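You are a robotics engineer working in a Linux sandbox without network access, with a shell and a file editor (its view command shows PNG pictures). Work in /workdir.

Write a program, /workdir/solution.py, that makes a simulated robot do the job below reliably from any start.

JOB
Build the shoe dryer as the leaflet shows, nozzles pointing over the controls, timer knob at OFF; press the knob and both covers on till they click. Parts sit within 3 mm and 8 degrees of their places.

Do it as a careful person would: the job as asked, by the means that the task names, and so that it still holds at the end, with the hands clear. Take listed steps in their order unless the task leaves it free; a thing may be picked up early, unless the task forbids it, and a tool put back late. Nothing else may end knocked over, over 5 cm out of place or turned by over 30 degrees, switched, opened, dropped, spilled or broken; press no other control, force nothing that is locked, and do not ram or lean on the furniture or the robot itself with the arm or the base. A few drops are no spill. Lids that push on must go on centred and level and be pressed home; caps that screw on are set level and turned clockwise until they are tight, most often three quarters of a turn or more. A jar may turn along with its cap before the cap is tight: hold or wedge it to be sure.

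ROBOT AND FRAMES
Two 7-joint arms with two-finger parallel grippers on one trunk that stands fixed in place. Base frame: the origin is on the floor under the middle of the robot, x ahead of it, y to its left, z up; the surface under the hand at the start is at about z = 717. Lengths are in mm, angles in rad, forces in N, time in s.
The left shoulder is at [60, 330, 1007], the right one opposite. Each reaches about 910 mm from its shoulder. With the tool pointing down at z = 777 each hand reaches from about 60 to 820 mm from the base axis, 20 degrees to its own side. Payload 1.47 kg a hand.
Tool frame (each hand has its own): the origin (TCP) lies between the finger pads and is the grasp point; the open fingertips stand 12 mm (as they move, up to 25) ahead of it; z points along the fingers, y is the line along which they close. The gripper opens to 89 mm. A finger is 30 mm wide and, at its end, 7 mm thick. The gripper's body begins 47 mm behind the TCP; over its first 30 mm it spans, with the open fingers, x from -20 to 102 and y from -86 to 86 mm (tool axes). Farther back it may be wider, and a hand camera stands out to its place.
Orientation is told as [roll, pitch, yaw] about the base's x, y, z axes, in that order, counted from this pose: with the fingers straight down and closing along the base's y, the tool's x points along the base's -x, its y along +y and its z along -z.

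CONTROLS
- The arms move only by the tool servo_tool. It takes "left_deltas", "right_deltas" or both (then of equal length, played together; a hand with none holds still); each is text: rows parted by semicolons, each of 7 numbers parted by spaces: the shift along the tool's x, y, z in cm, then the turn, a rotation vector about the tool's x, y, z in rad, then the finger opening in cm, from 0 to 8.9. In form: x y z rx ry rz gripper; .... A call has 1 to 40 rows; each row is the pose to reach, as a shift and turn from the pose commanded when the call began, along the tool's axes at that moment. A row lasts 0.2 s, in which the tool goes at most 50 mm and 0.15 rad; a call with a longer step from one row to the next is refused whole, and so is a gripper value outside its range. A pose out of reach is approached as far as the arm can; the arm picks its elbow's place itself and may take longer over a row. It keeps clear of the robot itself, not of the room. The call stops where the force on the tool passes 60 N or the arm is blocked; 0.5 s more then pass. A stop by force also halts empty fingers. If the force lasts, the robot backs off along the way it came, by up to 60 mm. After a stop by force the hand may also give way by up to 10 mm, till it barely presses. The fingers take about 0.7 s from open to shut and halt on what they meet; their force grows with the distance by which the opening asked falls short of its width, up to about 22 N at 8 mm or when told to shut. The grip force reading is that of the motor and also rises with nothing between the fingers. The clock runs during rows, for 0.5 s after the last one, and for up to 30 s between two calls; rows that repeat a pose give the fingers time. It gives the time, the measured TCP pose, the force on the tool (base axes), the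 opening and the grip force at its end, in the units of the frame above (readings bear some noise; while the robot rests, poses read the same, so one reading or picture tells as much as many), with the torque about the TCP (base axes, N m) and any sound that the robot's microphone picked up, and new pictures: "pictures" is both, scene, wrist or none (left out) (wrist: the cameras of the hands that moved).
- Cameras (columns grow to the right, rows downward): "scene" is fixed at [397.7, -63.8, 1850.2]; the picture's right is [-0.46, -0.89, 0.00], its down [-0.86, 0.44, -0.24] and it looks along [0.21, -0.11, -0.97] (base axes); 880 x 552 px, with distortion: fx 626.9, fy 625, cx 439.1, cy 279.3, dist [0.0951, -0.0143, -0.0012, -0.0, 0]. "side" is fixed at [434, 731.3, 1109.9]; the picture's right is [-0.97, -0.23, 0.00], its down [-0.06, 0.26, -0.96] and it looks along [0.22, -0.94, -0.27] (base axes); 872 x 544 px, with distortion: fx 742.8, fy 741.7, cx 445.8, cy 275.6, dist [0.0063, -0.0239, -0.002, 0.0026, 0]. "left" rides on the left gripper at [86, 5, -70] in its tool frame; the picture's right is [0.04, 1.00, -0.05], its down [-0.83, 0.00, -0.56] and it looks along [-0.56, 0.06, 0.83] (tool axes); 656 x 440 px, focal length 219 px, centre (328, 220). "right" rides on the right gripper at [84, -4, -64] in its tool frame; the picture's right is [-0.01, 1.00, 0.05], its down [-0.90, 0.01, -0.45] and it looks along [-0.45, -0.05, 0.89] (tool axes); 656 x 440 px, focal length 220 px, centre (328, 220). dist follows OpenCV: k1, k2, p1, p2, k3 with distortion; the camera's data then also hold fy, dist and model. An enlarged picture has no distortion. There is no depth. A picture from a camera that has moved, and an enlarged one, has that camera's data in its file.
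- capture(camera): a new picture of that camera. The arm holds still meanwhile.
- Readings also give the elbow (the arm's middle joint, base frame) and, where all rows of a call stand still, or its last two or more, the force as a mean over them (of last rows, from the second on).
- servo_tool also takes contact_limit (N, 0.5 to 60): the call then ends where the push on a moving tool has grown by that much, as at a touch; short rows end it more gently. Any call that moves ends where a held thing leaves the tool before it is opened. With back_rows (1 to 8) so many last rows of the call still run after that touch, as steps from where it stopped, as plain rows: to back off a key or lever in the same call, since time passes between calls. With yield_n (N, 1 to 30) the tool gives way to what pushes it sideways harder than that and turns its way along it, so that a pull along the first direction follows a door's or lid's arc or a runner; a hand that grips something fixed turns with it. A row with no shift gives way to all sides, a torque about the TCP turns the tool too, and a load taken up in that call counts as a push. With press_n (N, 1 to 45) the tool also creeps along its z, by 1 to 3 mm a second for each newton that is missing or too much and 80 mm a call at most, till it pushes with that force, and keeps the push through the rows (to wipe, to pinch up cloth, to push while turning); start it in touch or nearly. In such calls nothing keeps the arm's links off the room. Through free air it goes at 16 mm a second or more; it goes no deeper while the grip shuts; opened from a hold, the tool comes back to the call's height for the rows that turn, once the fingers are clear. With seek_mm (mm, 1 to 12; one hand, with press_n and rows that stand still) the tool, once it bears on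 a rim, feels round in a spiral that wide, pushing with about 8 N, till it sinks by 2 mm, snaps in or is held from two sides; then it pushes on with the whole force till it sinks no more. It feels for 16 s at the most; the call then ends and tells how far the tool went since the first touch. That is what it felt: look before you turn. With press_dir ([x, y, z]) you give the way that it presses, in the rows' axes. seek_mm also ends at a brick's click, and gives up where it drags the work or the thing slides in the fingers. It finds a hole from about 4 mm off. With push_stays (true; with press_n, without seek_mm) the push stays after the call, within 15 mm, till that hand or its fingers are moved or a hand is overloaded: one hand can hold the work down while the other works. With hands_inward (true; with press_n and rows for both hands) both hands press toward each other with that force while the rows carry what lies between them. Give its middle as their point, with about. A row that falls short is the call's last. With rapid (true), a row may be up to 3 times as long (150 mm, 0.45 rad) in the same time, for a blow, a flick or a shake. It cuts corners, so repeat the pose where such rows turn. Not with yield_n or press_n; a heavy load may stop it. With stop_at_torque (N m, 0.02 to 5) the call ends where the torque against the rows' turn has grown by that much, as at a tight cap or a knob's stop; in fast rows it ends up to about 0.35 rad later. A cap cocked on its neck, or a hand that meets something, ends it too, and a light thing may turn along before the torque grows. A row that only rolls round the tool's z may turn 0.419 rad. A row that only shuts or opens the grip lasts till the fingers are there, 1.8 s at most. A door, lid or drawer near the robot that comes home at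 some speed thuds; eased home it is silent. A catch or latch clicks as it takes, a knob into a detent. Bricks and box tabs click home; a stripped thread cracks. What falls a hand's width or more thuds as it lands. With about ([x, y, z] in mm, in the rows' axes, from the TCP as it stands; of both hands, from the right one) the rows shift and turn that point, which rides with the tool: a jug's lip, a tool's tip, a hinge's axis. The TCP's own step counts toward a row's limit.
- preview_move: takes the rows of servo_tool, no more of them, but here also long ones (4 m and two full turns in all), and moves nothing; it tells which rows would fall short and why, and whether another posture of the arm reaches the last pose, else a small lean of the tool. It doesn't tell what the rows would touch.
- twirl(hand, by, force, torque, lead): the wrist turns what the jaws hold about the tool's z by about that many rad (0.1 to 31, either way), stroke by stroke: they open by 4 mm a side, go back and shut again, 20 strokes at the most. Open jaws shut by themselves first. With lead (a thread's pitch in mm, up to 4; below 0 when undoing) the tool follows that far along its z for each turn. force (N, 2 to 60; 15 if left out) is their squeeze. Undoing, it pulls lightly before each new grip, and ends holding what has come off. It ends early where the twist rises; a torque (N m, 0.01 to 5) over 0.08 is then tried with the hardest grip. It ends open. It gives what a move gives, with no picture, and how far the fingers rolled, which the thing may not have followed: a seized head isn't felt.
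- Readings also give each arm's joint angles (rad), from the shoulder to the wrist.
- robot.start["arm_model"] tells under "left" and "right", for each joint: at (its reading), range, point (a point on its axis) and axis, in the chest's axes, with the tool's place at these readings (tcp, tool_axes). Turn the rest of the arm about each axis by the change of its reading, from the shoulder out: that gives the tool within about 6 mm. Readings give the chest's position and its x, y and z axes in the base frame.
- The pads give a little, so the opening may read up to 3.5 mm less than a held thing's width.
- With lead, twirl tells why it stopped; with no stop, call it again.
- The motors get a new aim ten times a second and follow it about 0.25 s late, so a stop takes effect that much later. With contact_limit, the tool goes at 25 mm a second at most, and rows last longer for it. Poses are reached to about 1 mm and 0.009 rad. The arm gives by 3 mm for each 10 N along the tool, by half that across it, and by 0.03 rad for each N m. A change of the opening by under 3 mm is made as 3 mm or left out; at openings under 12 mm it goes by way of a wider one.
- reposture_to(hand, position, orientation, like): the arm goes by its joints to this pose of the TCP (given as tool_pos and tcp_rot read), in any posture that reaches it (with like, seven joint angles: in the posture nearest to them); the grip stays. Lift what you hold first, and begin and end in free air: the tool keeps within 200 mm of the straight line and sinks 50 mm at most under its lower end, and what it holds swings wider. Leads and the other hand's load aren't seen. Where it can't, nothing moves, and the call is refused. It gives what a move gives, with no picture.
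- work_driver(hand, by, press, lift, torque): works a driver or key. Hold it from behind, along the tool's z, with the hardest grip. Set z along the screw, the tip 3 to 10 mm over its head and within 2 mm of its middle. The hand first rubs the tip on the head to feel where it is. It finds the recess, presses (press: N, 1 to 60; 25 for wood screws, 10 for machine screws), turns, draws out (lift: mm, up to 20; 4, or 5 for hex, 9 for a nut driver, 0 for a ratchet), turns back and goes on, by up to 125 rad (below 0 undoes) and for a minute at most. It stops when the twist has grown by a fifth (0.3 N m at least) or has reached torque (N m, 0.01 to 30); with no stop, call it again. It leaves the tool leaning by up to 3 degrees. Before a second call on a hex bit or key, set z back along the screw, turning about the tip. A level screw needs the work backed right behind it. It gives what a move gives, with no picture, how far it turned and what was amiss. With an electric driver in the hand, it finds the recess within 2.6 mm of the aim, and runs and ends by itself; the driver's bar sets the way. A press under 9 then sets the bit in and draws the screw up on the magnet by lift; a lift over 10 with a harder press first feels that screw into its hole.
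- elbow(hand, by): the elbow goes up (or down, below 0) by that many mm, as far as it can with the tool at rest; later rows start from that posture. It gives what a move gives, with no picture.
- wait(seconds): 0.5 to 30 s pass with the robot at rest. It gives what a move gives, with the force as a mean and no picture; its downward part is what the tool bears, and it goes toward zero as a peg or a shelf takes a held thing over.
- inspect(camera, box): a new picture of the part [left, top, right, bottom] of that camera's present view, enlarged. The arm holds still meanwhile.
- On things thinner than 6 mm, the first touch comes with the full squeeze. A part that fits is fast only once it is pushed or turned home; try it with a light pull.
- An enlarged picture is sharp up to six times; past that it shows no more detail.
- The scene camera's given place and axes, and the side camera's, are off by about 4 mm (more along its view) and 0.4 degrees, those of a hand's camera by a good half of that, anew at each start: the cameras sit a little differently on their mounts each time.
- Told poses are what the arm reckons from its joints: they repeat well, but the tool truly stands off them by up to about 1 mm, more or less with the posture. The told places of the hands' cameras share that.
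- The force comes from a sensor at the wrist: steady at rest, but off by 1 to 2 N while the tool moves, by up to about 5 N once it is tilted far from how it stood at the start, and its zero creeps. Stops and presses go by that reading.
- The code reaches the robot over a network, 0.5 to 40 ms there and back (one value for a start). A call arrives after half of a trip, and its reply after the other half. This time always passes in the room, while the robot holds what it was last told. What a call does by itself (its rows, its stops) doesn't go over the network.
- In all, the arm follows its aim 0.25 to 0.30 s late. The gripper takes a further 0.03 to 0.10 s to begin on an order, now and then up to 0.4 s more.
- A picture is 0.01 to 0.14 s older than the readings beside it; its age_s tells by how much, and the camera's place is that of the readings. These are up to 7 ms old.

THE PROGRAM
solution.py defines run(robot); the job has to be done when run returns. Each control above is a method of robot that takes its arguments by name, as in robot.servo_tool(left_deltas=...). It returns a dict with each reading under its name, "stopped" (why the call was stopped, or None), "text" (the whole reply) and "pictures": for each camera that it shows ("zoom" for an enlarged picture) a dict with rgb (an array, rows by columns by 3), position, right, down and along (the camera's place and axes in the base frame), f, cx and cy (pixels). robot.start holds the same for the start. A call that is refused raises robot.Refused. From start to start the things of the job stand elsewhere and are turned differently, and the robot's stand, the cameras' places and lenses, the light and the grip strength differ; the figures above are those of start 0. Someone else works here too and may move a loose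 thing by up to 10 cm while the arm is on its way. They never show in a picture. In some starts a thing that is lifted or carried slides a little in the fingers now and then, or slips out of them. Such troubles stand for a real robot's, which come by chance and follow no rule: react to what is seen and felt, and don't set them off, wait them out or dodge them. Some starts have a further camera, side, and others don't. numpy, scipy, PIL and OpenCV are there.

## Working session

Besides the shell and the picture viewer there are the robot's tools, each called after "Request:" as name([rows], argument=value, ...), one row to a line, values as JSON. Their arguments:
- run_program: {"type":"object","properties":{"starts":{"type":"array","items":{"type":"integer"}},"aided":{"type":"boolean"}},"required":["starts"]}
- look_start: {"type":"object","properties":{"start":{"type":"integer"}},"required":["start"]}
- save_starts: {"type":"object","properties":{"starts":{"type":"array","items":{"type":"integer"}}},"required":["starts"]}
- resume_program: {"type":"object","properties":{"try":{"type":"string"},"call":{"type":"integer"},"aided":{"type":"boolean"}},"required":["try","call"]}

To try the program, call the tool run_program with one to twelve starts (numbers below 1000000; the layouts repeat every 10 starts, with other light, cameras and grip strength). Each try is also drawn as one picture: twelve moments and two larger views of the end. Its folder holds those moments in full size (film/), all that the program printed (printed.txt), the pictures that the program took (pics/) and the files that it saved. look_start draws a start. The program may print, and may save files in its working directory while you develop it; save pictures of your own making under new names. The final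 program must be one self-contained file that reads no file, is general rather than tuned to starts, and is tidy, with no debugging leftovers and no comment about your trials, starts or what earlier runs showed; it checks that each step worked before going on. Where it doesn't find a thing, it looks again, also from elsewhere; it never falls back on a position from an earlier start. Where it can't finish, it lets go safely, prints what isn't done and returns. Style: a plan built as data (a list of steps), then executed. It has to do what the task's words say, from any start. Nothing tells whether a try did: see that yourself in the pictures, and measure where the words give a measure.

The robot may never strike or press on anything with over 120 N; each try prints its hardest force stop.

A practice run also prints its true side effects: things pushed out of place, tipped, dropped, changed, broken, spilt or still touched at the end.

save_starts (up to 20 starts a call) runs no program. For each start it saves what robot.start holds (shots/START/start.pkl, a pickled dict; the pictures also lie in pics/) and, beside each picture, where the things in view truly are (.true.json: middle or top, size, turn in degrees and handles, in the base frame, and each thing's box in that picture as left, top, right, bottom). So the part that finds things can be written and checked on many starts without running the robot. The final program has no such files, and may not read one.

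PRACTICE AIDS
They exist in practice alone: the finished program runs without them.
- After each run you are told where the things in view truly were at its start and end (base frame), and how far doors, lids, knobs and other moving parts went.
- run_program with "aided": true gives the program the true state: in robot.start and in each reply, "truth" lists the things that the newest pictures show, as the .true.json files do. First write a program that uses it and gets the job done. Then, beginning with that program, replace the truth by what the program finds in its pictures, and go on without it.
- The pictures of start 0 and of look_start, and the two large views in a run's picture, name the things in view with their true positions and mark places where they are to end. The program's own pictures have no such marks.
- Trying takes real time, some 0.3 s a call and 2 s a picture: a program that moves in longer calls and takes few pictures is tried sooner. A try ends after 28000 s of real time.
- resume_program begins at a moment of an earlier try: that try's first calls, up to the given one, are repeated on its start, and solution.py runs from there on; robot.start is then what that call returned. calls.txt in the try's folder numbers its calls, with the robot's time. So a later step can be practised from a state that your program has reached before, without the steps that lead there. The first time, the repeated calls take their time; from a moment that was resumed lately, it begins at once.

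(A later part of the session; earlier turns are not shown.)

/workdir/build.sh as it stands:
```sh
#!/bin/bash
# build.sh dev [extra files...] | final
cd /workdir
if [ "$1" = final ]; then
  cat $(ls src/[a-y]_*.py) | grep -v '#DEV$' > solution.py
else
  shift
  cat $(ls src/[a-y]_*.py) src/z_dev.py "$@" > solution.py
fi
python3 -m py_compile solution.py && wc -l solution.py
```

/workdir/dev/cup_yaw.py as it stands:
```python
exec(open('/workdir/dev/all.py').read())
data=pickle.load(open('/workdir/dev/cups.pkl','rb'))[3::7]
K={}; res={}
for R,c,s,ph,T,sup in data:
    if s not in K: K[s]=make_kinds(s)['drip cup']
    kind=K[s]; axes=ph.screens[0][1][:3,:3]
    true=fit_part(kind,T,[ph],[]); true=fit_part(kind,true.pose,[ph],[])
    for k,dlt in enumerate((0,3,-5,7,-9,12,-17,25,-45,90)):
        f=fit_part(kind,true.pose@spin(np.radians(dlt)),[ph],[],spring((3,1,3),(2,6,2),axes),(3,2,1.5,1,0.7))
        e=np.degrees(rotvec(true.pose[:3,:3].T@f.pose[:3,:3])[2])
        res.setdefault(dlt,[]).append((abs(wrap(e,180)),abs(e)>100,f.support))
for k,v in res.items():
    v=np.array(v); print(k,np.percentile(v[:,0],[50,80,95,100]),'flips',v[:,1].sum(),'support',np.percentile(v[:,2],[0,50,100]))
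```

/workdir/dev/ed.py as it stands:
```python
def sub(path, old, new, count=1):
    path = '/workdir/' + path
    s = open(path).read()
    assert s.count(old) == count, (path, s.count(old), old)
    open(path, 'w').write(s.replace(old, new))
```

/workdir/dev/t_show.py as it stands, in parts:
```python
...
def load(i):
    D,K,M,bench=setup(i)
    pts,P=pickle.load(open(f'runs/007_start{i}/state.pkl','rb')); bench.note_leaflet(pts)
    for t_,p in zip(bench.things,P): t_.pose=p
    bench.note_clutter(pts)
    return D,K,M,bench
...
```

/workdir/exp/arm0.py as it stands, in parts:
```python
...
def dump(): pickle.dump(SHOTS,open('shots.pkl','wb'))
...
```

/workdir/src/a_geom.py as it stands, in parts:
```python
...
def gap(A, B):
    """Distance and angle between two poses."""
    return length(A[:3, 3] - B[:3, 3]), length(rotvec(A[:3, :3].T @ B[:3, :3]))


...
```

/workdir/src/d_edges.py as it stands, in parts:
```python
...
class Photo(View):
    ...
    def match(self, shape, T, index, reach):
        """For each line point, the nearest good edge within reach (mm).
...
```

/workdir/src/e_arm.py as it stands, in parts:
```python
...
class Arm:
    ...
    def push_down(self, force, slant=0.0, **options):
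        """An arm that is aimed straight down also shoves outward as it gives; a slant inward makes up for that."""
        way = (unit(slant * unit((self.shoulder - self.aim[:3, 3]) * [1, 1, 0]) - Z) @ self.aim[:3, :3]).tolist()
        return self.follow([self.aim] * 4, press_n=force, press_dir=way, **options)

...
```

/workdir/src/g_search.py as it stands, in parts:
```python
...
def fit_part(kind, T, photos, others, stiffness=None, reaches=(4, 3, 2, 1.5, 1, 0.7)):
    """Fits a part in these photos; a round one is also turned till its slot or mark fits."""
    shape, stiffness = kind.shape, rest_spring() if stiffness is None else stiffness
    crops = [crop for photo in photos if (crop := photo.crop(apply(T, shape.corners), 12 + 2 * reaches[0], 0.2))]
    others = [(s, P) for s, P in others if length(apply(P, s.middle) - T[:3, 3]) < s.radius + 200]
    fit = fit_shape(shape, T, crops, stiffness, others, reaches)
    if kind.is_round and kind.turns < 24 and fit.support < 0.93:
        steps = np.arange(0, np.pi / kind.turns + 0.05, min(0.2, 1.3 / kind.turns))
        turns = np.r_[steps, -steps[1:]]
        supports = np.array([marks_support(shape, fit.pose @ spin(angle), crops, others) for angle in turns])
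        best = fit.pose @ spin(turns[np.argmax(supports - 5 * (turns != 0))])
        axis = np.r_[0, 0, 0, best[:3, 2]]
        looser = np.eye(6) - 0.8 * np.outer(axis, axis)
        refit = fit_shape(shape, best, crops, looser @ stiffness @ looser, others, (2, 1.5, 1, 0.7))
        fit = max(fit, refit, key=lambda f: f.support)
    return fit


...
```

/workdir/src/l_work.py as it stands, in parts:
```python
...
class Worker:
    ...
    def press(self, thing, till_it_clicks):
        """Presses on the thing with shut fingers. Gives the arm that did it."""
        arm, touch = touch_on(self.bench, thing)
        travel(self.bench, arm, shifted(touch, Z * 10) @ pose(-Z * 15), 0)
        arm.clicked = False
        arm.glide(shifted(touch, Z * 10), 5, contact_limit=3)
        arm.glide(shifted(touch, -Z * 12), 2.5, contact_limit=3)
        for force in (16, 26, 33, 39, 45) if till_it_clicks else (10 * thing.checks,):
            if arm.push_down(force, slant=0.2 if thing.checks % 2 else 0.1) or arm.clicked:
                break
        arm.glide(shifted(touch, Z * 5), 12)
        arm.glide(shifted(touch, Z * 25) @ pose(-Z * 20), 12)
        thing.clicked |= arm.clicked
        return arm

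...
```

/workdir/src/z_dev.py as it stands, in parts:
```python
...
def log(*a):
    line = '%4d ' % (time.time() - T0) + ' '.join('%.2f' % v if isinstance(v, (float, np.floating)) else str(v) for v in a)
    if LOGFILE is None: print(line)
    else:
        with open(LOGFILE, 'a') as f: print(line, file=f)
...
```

```bash
cd /workdir && for s in 243 240; do echo == $s; grep "knob\|heard\|TROUBLE" runs/033_start$s/log.txt | grep -v "review\|found" | cut -c1-230 | head -16; done; echo; for s in 249 247; do echo == $s; awk '/MOVE/{m=$0} /in hand/{h=$0} /^ *[0-9]+    #/{p=l; l=$0} /slipped/{print substr(m,1,200); print substr(h,1,120); print substr(l,1,200); print ""}' runs/033_start$s/log.txt; done
```

```text
== 243
 329 MOVE timer knob right cost 4.02 lean 19>20 w 30.81 open [41. 40.] tips [4.3 7.4 7.1] from [563.1 103.2 722.4] yaw 52.5 tilt 0.1 to seat [720.8 -54.1 768.4] yaw -99.1 tilt 0.0 short 0
 334   close timer knob 0.95 138.20 0.82 [-0.12 -0.21 -0.33] [562.9 103.  722.1] yaw 52.2 tilt 0.3 25 
 334 MOVE timer knob right cost 4.02 lean 19>20 w 30.81 open [41. 40.] tips [4.3 7.4 7.1] from [563.1 103.2 722.4] yaw 52.5 tilt 0.1 to seat [720.8 -54.1 768.4] yaw -99.1 tilt 0.0 short 0
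 340   in hand timer knob 0.98 131.73 0.54 [ 0.4  -0.08  1.38] [0.08 0.04 0.02] 26 
 353   in hand timer knob 0.95 263.46 0.40 [0.16 0.18 0.66] [-0.08  0.3  -0.23] 28 
 364   misfit timer knob 0.91 276.52 [0.22 0.07 2.07] [-0.05 -0.25 -0.08] 30 
 384    #223 t=290 r 4 {'press_n': 39, 'press_dir': [-0.03, 0.37, 0.93]} at [724.9 -51.8 811.6] err [ 5.4  1.8 28. ] 0.002 o 0.00 F [-1.8 -1.2  2.2] elb 1 stopped in row 4 (right hand): the arm was blocked (hand on something outsi
 389   misfit timer knob 0.66 281.02 [0.99 0.3  2.43] [ 0.1  -0.15 -0.22] 32 
 389 TROUBLE the timer knob is not home
 402   misfit timer knob 0.95 219.89 [-0.74 -0.48 -1.67] [-0.93 -1.02  0.71] 36 
 402 FITTED timer knob True
 447    #274 t=344 r 4 {'press_n': 16, 'press_dir': [0.03, 0.19, 0.98]} at [ 692.  -227.4  810.6] err [-0.3 -0.1 -1.7] 0.011 o 0.00 F [-4.  -1.1 15.9] elb 20  ['heard: snap', 'stops so far: 1']
 503    #317 t=391 r 4 {'press_n': 16, 'press_dir': [-0.14, -0.14, 0.98]} at [ 707.  -139.8  810.6] err [-0.1  0.  -1.6] 0.010 o 0.00 F [-3.5 -1.  14.7] elb 4  ['heard: snap', 'stops so far: 1']
== 240
 520 MOVE timer knob right cost 3.54 lean 10>10 w 30.71 open [47. 40.] tips [-2.5  0.   4.8] from [575.4  49.4 724.7] yaw 94.1 tilt 0.1 to seat [ 728.3 -134.2  770.5] yaw -103.2 tilt 0.0 short 0
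 525   close timer knob 0.96 141.73 0.60 [ 0.35 -0.19 -0.44] [575.7  49.2 724.2] yaw 94.4 tilt 0.5 29 
 525 MOVE timer knob right cost 3.54 lean 10>10 w 30.71 open [47. 40.] tips [-2.5  0.   4.8] from [575.4  49.4 724.7] yaw 94.1 tilt 0.1 to seat [ 728.3 -134.2  770.5] yaw -103.2 tilt 0.0 short 0
 532   in hand timer knob 0.98 126.67 0.57 [0.3  0.56 0.18] [-0.33  0.71  0.13] 30 
 545   in hand timer knob 0.95 241.53 0.45 [ 1.25 -0.34 -1.1 ] [ 1.05  1.08 -3.13] 32 
 560   misfit timer knob 0.98 282.07 [ 0.24 -0.11  1.93] [ 0.15 -0.57  5.77] 34 
 583    #272 t=404 r 4 {'press_n': 45, 'press_dir': [0.06, 0.37, 0.93]} at [ 732.9 -134.2  813.5] err [ 6.7  2.2 33.5] 0.006 o 0.00 F [0.2 0.9 0.6] elb 10 stopped in row 4 (right hand): the arm was blocked (hand on something outsi
 587   misfit timer knob 0.98 281.75 [-0.12 -0.06  0.83] [ 0.04 -0.5   6.49] 36 
 587 TROUBLE the timer knob sits askew
 595 MOVE timer knob right cost 3.45 lean 9>10 w 30.71 open [47. 40.] tips [-2.4  0.6  4.8] from [ 728.1 -134.3  771.4] yaw -96.7 tilt 0.5 to seat [ 728.3 -134.2  770.5] yaw -103.2 tilt 0.0 short 0
 598   close timer knob 0.95 140.01 0.73 [0.63 0.52 0.17] [ 728.8 -133.8  771.5] yaw -96.4 tilt 0.1 39 
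 598 MOVE timer knob right cost 3.45 lean 9>10 w 30.71 open [47. 40.] tips [-2.4  0.6  4.8] from [ 728.1 -134.3  771.4] yaw -96.7 tilt 0.5 to seat [ 728.3 -134.2  770.5] yaw -103.2 tilt 0.0 short 0
 609   misfit timer knob 0.97 280.43 [0.04 0.21 0.74] [0.02 0.14 1.59] 41 
 609 FITTED timer knob True
 656    #333 t=470 r 4 {'press_n': 26, 'press_dir': [-0.2, 0.06, 0.98]} at [ 689.1 -303.2  812.5] err [ 2.8  0.3 11.8] 0.002 o 0.00 F [-7.9 -0.1 26.9] elb 16  ['heard: snap', 'stops so far: 1']
 710    #372 t=510 r 4 {'press_n': 33, 'press_dir': [-0.21, 0.03, 0.98]} at [ 707.9 -219.1  812.3] err [ 3.5  0.4 20.7] 0.002 o 0.00 F [-9.4 -2.1 34.7] elb 8  ['heard: snap', 'stops so far: 1']

== 249
 558 MOVE drip cup left cost 4.25 lean 20>20 w 52.63 open [69. 62.] tips [5.1 8.8 7.4] from [481.  503.8 719.6] yaw 42.3 tilt 0.1 to seat [794.2 139.8 764.3] yaw -78.6 tilt 0.0 short 0
 564   in hand drip cup 0.93 389.54 0.30 [-0.59 -0.11  0.57] [-0.3  -0.01 -0.31] 67 
 566    #373 t=454 l 6  at [508.6 435.5 789.7] err [-12.1  31.5  -4.9] 0.215 o 42.90 F [-0.1  0.   0.5] elb 9 stopped in row 5 (left hand): the held thing left the tool; the commanded pose is now the 

 853 MOVE long tube left cost 3.28 lean 20>20 w 28.22 open [44. 37.] tips [  0.   -4.1 108.4] from [701.8 373.2 719.6] yaw 101.6 tilt 0.1 to seat [780.4 208.1 767.5] yaw 101.4 tilt 0.0 short 0
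 861   in hand long tube 0.84 256.98 0.57 [-0.42 -0.1   0.46] [0.11 0.12 0.07] 126 
 864    #631 t=749 l 5  at [687.3 322.1 931.3] err [-0.1 -0.9 -0.5] 0.002 o 18.30 F [ 0.2  0.6 -0.3] elb 4 stopped in row 5 (left hand): the held thing left the tool; the commanded pose is now the mea

 972 MOVE long tube left cost 9.75 lean 20>19 w 28.22 open [44. 44.] tips [ 0.  -5.1  7.2] from [832.7 349.7 732.5] yaw 101.2 tilt 90.7 to board [636.2  59.4 730.9] yaw 146.5 tilt 90.0 short 0.00
 989   in hand long tube 0.79 131.80 1.43 [-7.61  0.08  4.76] [  0.91 -21.03   1.64] 139 
1001    #691 t=851 l 6  at [548.1 -12.1 866. ] err [ 0.5 -0.2  0.7] 0.004 o 17.90 F [-0.3  0.1  0.1] elb 32 stopped in row 6 (left hand): the held thing left the tool; the commanded pose is now the me

1480 MOVE nozzle left cost 6.26 lean 18>40 w 37.69 open [54. 54.] tips [  0.  -28.8  57.7] from [562.1 -22.1 725.5] yaw 143.3 tilt 59.0 to holder [686.  452.1 719.6] yaw -168.5 tilt 0.0 short 0.00
1487   in hand nozzle 0.94 227.68 0.36 [-1.1   0.71 -1.07] [-0.26  2.47  0.53] 205 
1490    #1000 t=1272 l 6  at [555.   82.1 832.9] err [-0.4  1.   0.5] 0.002 o 28.10 F [0.  0.8 0.2] elb 11 stopped in row 6 (left hand): the held thing left the tool; the commanded pose is now the mea

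1505 MOVE nozzle left cost 6.21 lean 25>29 w 37.69 open [54. 54.] tips [  0.  -24.7  58.2] from [523.   64.  718.5] yaw 148.2 tilt 54.1 to holder [686.  452.1 719.6] yaw 11.5 tilt 0.0 short 0.00
1512   in hand nozzle 0.98 204.80 0.65 [-0.71  0.4  -0.57] [-0.25 -1.35 -0.29] 209 
1516    #1022 t=1299 l 6  at [614.9 265.8 834.4] err [-0.2 -1.2  0.5] 0.006 o 28.10 F [0.  0.3 0.2] elb 7 stopped in row 6 (left hand): the held thing left the tool; the commanded pose is now the meas

1700 MOVE nozzle left cost 7.68 lean 1>59 w 37.69 open [54. 54.] tips [  0.  -31.4  59.4] from [563.9  28.  725.6] yaw 56.7 tilt 61.1 to holder [603.  434.4 719.6] yaw -168.7 tilt 0.1 short 0.00
1706   in hand nozzle 0.96 197.50 0.50 [0.03 0.12 0.16] [ 0.31  0.1  -0.08] 227 
1711    #1123 t=1492 l 6  at [603.1 388.2 813.6] err [-0.2  0.2  0.2] 0.006 o 27.70 F [ 0.6  0.6 -0.2] elb 43 stopped in row 6 (left hand): the held thing left the tool; the commanded pose is now the 

== 247
 978 MOVE nozzle right cost 2.39 lean 1>0 w 39.84 open [56. 49.] tips [  0.  -25.1  41.4] from [ 524.1 -644.8  737. ] yaw -32.1 tilt 1.3 to seat [ 668.9 -503.2  850.2] yaw -122.2 tilt 0.0 short 0
 985   in hand nozzle 0.93 241.48 0.21 [-0.19  0.53  0.2 ] [-0.48  0.04 -0.29] 135 
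 989    #703 t=814 r 6  at [ 585.7 -530.5  914.2] err [0.1 0.1 0.5] 0.001 o 29.40 F [ 0.3 -0.4 -0.1] elb 8 stopped in row 6 (right hand): the held thing left the tool; the commanded pose is now the me

1026 MOVE nozzle right cost 7.88 lean 10>49 w 39.84 open [56. 56.] tips [  0.  -32.2  61.4] from [ 464.  -685.2  743.7] yaw 47.3 tilt 60.4 to holder [ 523.8 -645.7  736.7] yaw -32.3 tilt 0.2 short 0.0
1034   in hand nozzle 0.95 245.09 0.46 [-0.24  0.15  1.37] [ 0.51 -0.03 -0.44] 138 
1035    #723 t=853 r 4  at [ 516.4 -727.4  825.7] err [-1.4 -0.5 -0.7] 0.005 o 29.40 F [-0.3 -0.5 -0.6] elb 21 stopped in row 4 (right hand): the held thing left the tool; the commanded pose is now th

1332 MOVE nozzle right cost 6.27 lean 30>29 w 39.84 open [56. 56.] tips [  0.  -27.9  58.6] from [ 534.3 -341.1  743.1] yaw 148.0 tilt 60.2 to holder [ 523.8 -645.7  736.7] yaw -32.3 tilt 0.2 short 0.
1339   in hand nozzle 0.97 211.55 0.57 [-0.4   0.18  0.16] [-0.22 -0.13 -0.15] 167 
1341    #922 t=1133 r 6  at [ 574.6 -275.8  907.8] err [ -0.4   0.4 -45.4] 0.001 o 29.10 F [ 0.7 -0.6 -0.6] elb 1 stopped in row 5 (right hand): the held thing left the tool; the commanded pose is now
```

```bash
cd /workdir && cat > dev/slips.py <<'EOF'
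import re,glob,collections,sys
st=collections.defaultdict(lambda:[0,0,0]); per=collections.defaultdict(list); rows=[]
for f in sorted(glob.glob('runs/0*/log.txt')):
    L=open(f).read().splitlines()
    if any('TESTDROP' in l for l in L) or int(f[5:8])<14: continue
    cur=None; held=False
    for l in L:
        m=re.search(r'MOVE (.*?) (left|right) cost \S+ lean (\d+)>(\d+) w (\S+).*tips \[(.*?)\].*tilt (\S+) to (\w+)',l)
        if m:
            w=float(m[5]); tips=[float(v) for v in m[6].split()]
            k=m[1]
            if k=='nozzle': k+=(' head' if w>34 else ' neck')+(' upright' if float(m[7])<20 else ' lying')
            cur=(k,m[3],m[4],tips,m[8],m[7]); 
        elif '==== turn' in l: held=False
        elif 'in hand' in l and not held and cur: held=True; st[cur[0]][0]+=1; rows.append([f,cur,0])
        elif 'slipped' in l and cur: st[cur[0]][1]+=1; per[f].append(cur[0]); rows[-1][2]=1
for k,v in sorted(st.items()): print(k,v[:2],'%.1f%%'%(100*v[1]/max(v[0],1)))
for f,v in per.items(): print(f[5:-8],v)
import pickle; pickle.dump(rows,open('/tmp/rows.pkl','wb'))
EOF
python3 dev/slips.py | cut -c1-200
```

```text
air filter [60, 2] 3.3%
cedar block [69, 1] 1.4%
cedar cover [62, 0] 0.0%
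drip cup [252, 7] 2.8%
fan wheel [59, 0] 0.0%
intake cover [56, 0] 0.0%
long tube [112, 2] 1.8%
nozzle head lying [176, 15] 8.5%
nozzle head upright [203, 2] 1.0%
nozzle neck lying [152, 2] 1.3%
nozzle neck upright [3, 2] 66.7%
short tube [135, 2] 1.5%
timer knob [60, 0] 0.0%
016_start11 ['nozzle head lying']
017_start24 ['drip cup']
017_start26 ['nozzle head upright']
017_start28 ['air filter', 'nozzle head lying', 'nozzle head lying']
021_start12 ['cedar block']
022_start102 ['drip cup']
022_start105 ['nozzle head lying']
022_start20 ['drip cup']
022_start37 ['nozzle head lying', 'nozzle head lying']
026_start204 ['short tube', 'nozzle neck lying', 'nozzle neck upright']
026_start212 ['nozzle neck upright']
027_start212 ['nozzle head lying']
028_start222 ['air filter', 'short tube', 'nozzle head lying']
028_start226 ['drip cup', 'nozzle head lying']
031_start231 ['nozzle head lying']
031_start232 ['nozzle neck lying']
033_start240 ['drip cup']
033_start247 ['nozzle head upright', 'nozzle head lying', 'nozzle head lying']
033_start248 ['drip cup']
033_start249 ['drip cup', 'long tube', 'long tube', 'nozzle head lying', 'nozzle head lying', 'nozzle head lying']
```

```bash
cd /workdir && grep -n "#22[0-6] " runs/033_start243/log.txt | cut -c1-420; grep -n "#2[67][0-9] " runs/033_start240/log.txt | cut -c1-330 | tail -9
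```

```text
225: 372    #220 t=286 r 4 {'press_n': 16, 'press_dir': [-0.02, 0.34, 0.94]} at [724.8 -51.8 812.7] err [ 0.5  0.1 -0.3] 0.016 o 0.00 F [-1.9 -0.9 14.6] elb 1  
226: 376    #221 t=287 r 4 {'press_n': 26, 'press_dir': [-0.02, 0.35, 0.94]} at [725.  -51.6 811.7] err [ 3.2  1.4 11.2] 0.010 o 0.00 F [-4.8 -2.2 25.7] elb 1  
227: 379    #222 t=288 r 4 {'press_n': 33, 'press_dir': [-0.03, 0.36, 0.93]} at [724.8 -51.7 811.6] err [ 4.4  1.7 20.9] 0.007 o 0.00 F [-8.3 -4.  34.9] elb 2  
228: 384    #223 t=290 r 4 {'press_n': 39, 'press_dir': [-0.03, 0.37, 0.93]} at [724.9 -51.8 811.6] err [ 5.4  1.8 28. ] 0.002 o 0.00 F [-1.8 -1.2  2.2] elb 1 stopped in row 4 (right hand): the arm was blocked (hand on something outside); the commanded pose is now the measured one ['heard: snap', 'stops so far: 1']
229: 386    #224 t=291 r 2  at [723.7 -53.5 817.8] err [-0.1 -1.1  0.2] 0.006 o 0.00 F [-0.5 -0.4  0.1] elb 0  ['stops so far: 1']
230: 387    #225 t=293 r 5  at [721.  -54.4 857.1] err [-0.3 -0.5 -0.3] 0.006 o 0.00 F [-1.1 -0.7 -0.4] elb 0  ['stops so far: 1']
285: 569    #268 t=399 r 4 {'press_n': 16, 'press_dir': [0.05, 0.33, 0.94]} at [ 732.3 -133.8  814.4] err [ 0.4  0.2 -0.3] 0.015 o 0.00 F [-3.5 -0.5 16.1] elb 9  
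286: 572    #269 t=400 r 4 {'press_n': 26, 'press_dir': [0.06, 0.35, 0.94]} at [ 733.  -134.1  813.7] err [ 3.5  0.8 12.4] 0.012 o 0.00 F [-5.4 -1.2 26.1] elb 9  
287: 576    #270 t=401 r 4 {'press_n': 33, 'press_dir': [0.06, 0.36, 0.93]} at [ 732.8 -134.1  813.6] err [ 4.4  1.6 21.2] 0.008 o 0.00 F [-7.4 -2.2 35. ] elb 9  
288: 579    #271 t=403 r 4 {'press_n': 39, 'press_dir': [0.06, 0.37, 0.93]} at [ 732.7 -134.1  813.5] err [ 6.1  1.8 28.4] 0.005 o 0.00 F [-10.4  -2.4  41.7] elb 9  
289: 583    #272 t=404 r 4 {'press_n': 45, 'press_dir': [0.06, 0.37, 0.93]} at [ 732.9 -134.2  813.5] err [ 6.7  2.2 33.5] 0.006 o 0.00 F [0.2 0.9 0.6] elb 10 stopped in row 4 (right hand): the arm was blocked (hand on something outside); the commanded pose is now the measured one ['heard: snap', 'stops so far: 1']
290: 585    #273 t=405 r 2  at [ 731.9 -134.2  818. ] err [ 0.1  0.1 -1.6] 0.005 o 0.00 F [-0.2  0.5 -0.6] elb 9  ['stops so far: 1']
291: 585    #274 t=407 r 5  at [ 730.  -133.7  858.9] err [ 1.2  0.6 -0.5] 0.005 o 0.00 F [-0.2  0.4 -0.5] elb 9  ['stops so far: 1']
295: 588    #278 t=409 r 6  at [ 621.7 -183.4  897.5] err [ 0.1 -0.2 -1.3] 0.002 o 30.00 F [0.4 0.6 0.1] elb 2  ['stops so far: 1']
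296: 589    #279 t=411 r 6  at [ 505.2 -236.6  940.6] err [ 0.5  0.  -1.2] 0.003 o 30.00 F [0.2 0.2 0. ] elb 1  ['stops so far: 1']
```

```bash
cd /workdir && cat > dev/clicks.py <<'EOF'
import re,glob
for f in sorted(glob.glob('runs/0*/log.txt')):
    if int(f[5:8])<22: continue
    L=open(f).read().splitlines(); out=[]; seq=[]
    for l in L:
        m=re.search(r"'press_n': (\d+), 'press_dir': [^s]*\} at \[(.*?)\] err \[(.*?)\].* F \[(.*?)\]",l)
        if m: seq.append((int(m[1]),float(m[4].split()[2]),'snap' in l,'blocked' in l))
        m=re.search(r'misfit (\w+ \w+|\w+) [\d.]+ [\d.]+ \[(.*?)\]',l)
        if m and seq:
            if 'cover' in m[1] or 'knob' in m[1]:
                s=seq[-1]; out.append('%s %d%s%s z%.1f'%(m[1][0],s[0],'*' if s[2] else '-NO','B' if s[3] else '',float(m[2].split()[2])))
            seq=[]
    if out: print(f[5:-8],' | '.join(out))
EOF
python3 dev/clicks.py; python3 - <<'EOF'
import pickle,numpy as np
rows=[r for r in pickle.load(open('/tmp/rows.pkl','rb')) if r[1][0]=='nozzle head lying']
A=np.array([[int(r[1][1]),int(r[1][2]),*r[1][3],float(r[1][5]),r[2]] for r in rows])
np.set_printoptions(precision=1,suppress=True,linewidth=200)
print(A[A[:,-1]==1]); print(np.percentile(A[A[:,-1]==0],[5,25,50,75,95],axis=0))
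EOF
```

```text
022_start100 t 26* z1.5 | c 26* z0.7 | i 16* z0.2
022_start102 t 39*B z0.9 | c 16* z0.8 | i 16-NO z0.2
022_start105 t 39* z1.0 | c 26* z0.7 | i 26* z0.1
022_start107 t 26* z1.0
022_start20 t 39* z1.0 | c 26* z0.9 | i 16* z0.4
022_start37 t 16* z0.9 | c 39* z0.8 | i 16* z0.4
022_start47 t 33* z0.9 | c 39* z0.9 | i 33* z0.4
024_start110 t 33* z0.8 | c 26* z0.7 | i 16* z0.3
024_start111 t 39* z0.8 | c 26* z1.1 | i 26* z0.4
024_start112 t 26* z0.5 | c 16* z1.1 | i 16* z0.3
024_start113 t 16* z1.0 | c 33* z0.8 | i 39* z0.5
024_start114 t 33* z0.4 | c 16* z0.6 | i 16* z0.1
024_start115 t 39* z0.5 | c 33* z0.6 | i 16* z0.1
024_start116 t 16* z0.7 | c 16* z0.9 | i 16* z0.5
024_start118 t 33* z0.4 | c 39*B z0.6 | i 33* z-0.1
026_start201 t 33* z0.6 | c 39*B z1.0 | i 39* z0.3
026_start203 t 26* z0.5 | c 16* z0.8 | i 16* z0.4
026_start204 t 33* z0.6 | c 33* z1.1 | i 33* z0.3
026_start206 t 26* z0.3 | c 39* z0.6 | i 26* z0.3
026_start208 t 33* z0.2 | c 33* z0.8 | i 39*B z0.3
026_start209 t 33* z0.7 | c 16* z0.8 | i 16* z0.3
026_start212 t 39*B z0.3 | c 16* z0.6 | i 16* z-0.7
026_start217 t 39* z0.7 | c 16* z0.5 | i 16* z0.2
028_start220 t 45*B z0.6 | c 16* z0.6 | i 16* z0.2
028_start221 t 26* z0.7 | c 16* z1.1 | i 16* z0.3
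028_start222 t 16* z0.4 | c 33* z0.8 | i 39*B z0.4
028_start223 t 26* z1.2 | c 16* z0.6 | i 16-NO z0.4
028_start224 t 39*B z0.7 | c 39*B z0.9 | i 39*B z0.3
028_start225 t 33* z0.6 | c 26* z0.3 | i 26* z0.3
028_start226 t 33* z0.3 | c 16* z0.5 | i 16-NO z0.1
028_start227 t 16* z-0.1 | c 26* z0.7 | i 39* z0.3
031_start228 t 26* z0.5 | c 16* z0.4 | i 16* z-0.3
031_start229 t 16* z0.7 | c 16* z0.3 | i 16-NO z0.4
031_start230 t 26* z0.8 | c 33* z0.7 | i 26* z0.3
031_start231 t 26* z0.6 | c 33* z0.9 | i 26* z0.3
031_start232 t 26* z0.9 | c 26* z0.8 | i 16* z-0.0
031_start234 t 16* z0.8 | c 26* z0.9 | i 26* z0.2
031_start235 t 33* z0.6 | c 16* z0.2
031_start237 t 33* z0.8 | c 16* z0.8 | i 16* z0.4
033_start240 t 45*B z0.8 | c 26* z0.7 | i 33* z0.2
033_start241 t 16* z0.7 | c 26* z0.8 | i 16* z0.3
033_start243 t 39*B z2.4 | c 16* z0.8 | i 16* z0.4
033_start245 t 39* z0.8 | c 26* z0.4 | i 16* z0.6
033_start246 t 26* z0.5 | c 26* z0.8 | i 26* z0.2
033_start247 t 39* z1.0 | c 16* z0.9 | i 16* z0.5
033_start248 t 39*B z0.7 | c 16* z1.0 | i 16* z0.2
033_start249 t 39* z0.6 | c 39* z0.2 | i 33* z0.3
[[ 30.   30.    0.  -26.2  59.2  59.5   1. ]
 [ 11.   39.    0.  -22.3  53.9  51.7   1. ]
 [ 10.   50.    0.  -30.6  56.   60.8   1. ]
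 [ 11.   49.    0.  -28.6  59.1  61.4   1. ]
 [ 10.   50.    0.  -15.2  56.5  60.6   1. ]
 [  0.    0.    0.  -31.9  62.6  60.8   1. ]
 [ 45.   59.    0.  -21.7  61.6 105.7   1. ]
 [ 18.   39.    0.  -28.5  56.4  59.    1. ]
 [ 21.   40.    0.  -28.6  56.9  61.9   1. ]
 [ 28.   30.    0.  -27.6  58.2  58.6   1. ]
 [ 10.   49.    0.  -32.2  61.4  60.4   1. ]
 [ 30.   29.    0.  -27.9  58.6  60.2   1. ]
 [ 18.   40.    0.  -28.8  57.7  59.    1. ]
 [ 25.   29.    0.  -24.7  58.2  54.1   1. ]
 [  1.   59.    0.  -31.4  59.4  61.1   1. ]]
[[  0.    9.    0.  -31.8  54.   51.9   0. ]
 [ 10.   29.    0.  -29.6  56.4  59.    0. ]
 [ 19.   40.    0.  -28.5  58.1  60.6   0. ]
 [ 24.   50.    0.  -26.5  59.4  61.1   0. ]
 [ 50.   59.    0.  -20.   63.1  65.8   0. ]]
```

```bash
cd /workdir && cat > /tmp/e.py <<'EOF'
exec(open('/workdir/dev/ed.py').read())
sub('src/l_work.py', '''            if arm.push_down(force, slant=0.2 if thing.checks % 2 else 0.1) or arm.clicked:
                break
''', '''            arm.push_down(force, slant=0.2 if thing.checks % 2 else 0.1)
            if arm.clicked or gap(arm.pose, touch)[0] > 12:    # the fingers may have slid off
                break
''')
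sub('src/g_search.py', 'if kind.is_round and kind.turns < 24 and fit.support < 0.93:', 'if kind.is_round and kind.turns < 24:')
EOF
python3 /tmp/e.py && ./build.sh dev && python3 dev/cup_yaw.py && python3 - <<'EOF'
import re,glob,numpy as np
# how far the tool stands from the planned touch pose during presses that went well
d=[]
for f in sorted(glob.glob('/workdir/runs/0*/log.txt')):
    if int(f.split('/')[3][:3])<22: continue
    L=[l for l in open(f).read().splitlines() if re.match(r' *\d+    #',l)]
    at=lambda l:np.array(re.search(r' at \[(.*?)\] err \[(.*?)\]',l)[1].split(),float)
    for i,l in enumerate(L):
        if "'press_n': 16" in l:
            touch=at(L[i-2])-[0,0,10]; j=i
            while 'press_n' in L[j]:
                if 'snap' not in L[j]: d.append(np.linalg.norm(at(L[j])-touch))
                j+=1
print(len(d),np.percentile(d,[50,90,99,100]))
EOF
```

```text
2863 solution.py
0 [0.01 0.01 0.05 0.18] flips 0.0 support [0.75 0.94 0.96]
3 [0.18 0.43 1.31 2.95] flips 0.0 support [0.74 0.94 0.96]
-5 [0.04 0.7  0.97 2.44] flips 0.0 support [0.75 0.94 0.96]
7 [0.03 0.24 1.6  7.05] flips 0.0 support [0.75 0.93 0.96]
-9 [0.03 0.06 0.32 9.12] flips 0.0 support [0.74 0.94 0.96]
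12 [0.01 0.03 0.79 9.94] flips 0.0 support [0.75 0.94 0.96]
-17 [ 0.04  0.08  0.83 13.82] flips 0.0 support [0.76 0.94 0.96]
25 [ 0.02  0.06  0.15 24.94] flips 0.0 support [0.74 0.94 0.96]
-45 [ 0.01  0.03  0.07 45.49] flips 0.0 support [0.74 0.94 0.96]
90 [ 0.01  0.04  0.2  89.99] flips 21.0 support [0.75 0.94 0.96]
171 [1.22065556 2.4657656  3.6609214  4.11582313]
```

```bash
cd /workdir && cp -r src bak/src_16 && ./build.sh final && python3 dev/unused.py; grep -n "DEV\|log(\|snap(\|open(\|pickle\|/workdir\|truth" solution.py; python3 -m py_compile solution.py && md5sum solution.py && cp solution.py bak/final_16.py && sed -n 1,30p solution.py && tail -52 solution.py
```

```text
2718 solution.py
unused def run 2713 1
max line 132
943:    r, g, b = np.moveaxis(np.log((rgb + 4.0) / (np.asarray(white, np.float32) + 4.0)), -1, 0)
1117:        return np.log(image + 12)
1264:        tones = np.log(image + 18) @ OPPONENT.T
2299:        change = np.log((self.overview.blurred(1.1) + 15) / (before.blurred(1.1) + 15))
9c7aab9aa95338fded9136dd3682018c  solution.py
"""Builds the shoe dryer with two arms, from pictures and touch alone."""
import contextlib
import copy
import functools
import itertools
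import re
from dataclasses import dataclass, field, replace

import cv2
import numpy as np
from scipy import ndimage, sparse
from scipy.optimize import least_squares
from scipy.spatial import ConvexHull, cKDTree
from scipy.spatial.transform import Rotation

# ======================================================================================
# Poses and cameras. Lengths are in mm; a pose is a 4 x 4 matrix.
# ======================================================================================

X, Y, Z = np.eye(3)
HANDS = ("left", "right")
TOOL_DOWN = np.diag([-1.0, 1.0, -1.0])


class Trouble(Exception):
    """A step did not work out."""


def unit(v):
    v = np.asarray(v, float)
        for arm in self.bench.arms:
            if arm.load:
                with contextlib.suppress(Trouble):
                    if move := best_move(self.bench, [arm.load], stations_for(self.bench, arm.load, True)):
                        self.put(move)
            with contextlib.suppress(Trouble):
                if arm.load:
                    arm.glide(shifted(arm.aim, -Z * self.bench.above_floor(arm.load.corners).min()), 4, contact_limit=4)
            if gap(arm.pose, arm.home)[0] > 15 and (arm.load or Room(self.bench, arm).freedom(arm.pose[None], arm.opening)[0] < 6):
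                self.let_go(arm, arm.opening + 10)


def execute(worker, steps):
    """Works through the steps in the leaflet's order; a step that has come undone is done again."""
    failures = done = 0
    for turn in itertools.count():
        try:
            worker.eyes.review()
            before, done = done, sum(step.done for step in steps)
            if done > before:
                failures, worker.bench.tried = 0, []
            if done == len(steps) or failures >= MOST_FAILURES or turn >= MOST_TURNS:
                return
            worker.advance()
        except Exception as trouble:    # whatever went wrong, the hands must not stay in the work
            print(f"Trying anew: {trouble}.")
            worker.recover()
            if (failures := failures + 1) > MOST_FAILURES:
                return


def look_round(robot):
    """Gives eyes that know the work place, or None."""
    arms = [Arm(robot, side) for side in HANDS]
    for arm in arms:
        arm.go_home_first()
    for _ in range(3):
        try:
            eyes = Eyes(robot, arms)
            eyes.survey()
            return eyes
        except Exception as trouble:
            print(f"Looking anew: {trouble}.")
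    return None


def run(robot):
    steps = leaflet_steps()
    if eyes := look_round(robot):
        execute(Worker(eyes, steps), steps)
    left = [step.part for step in steps if not step.done]
    print(f"Not fitted: {', '.join(left)}." if left else "The shoe dryer is built.")
```

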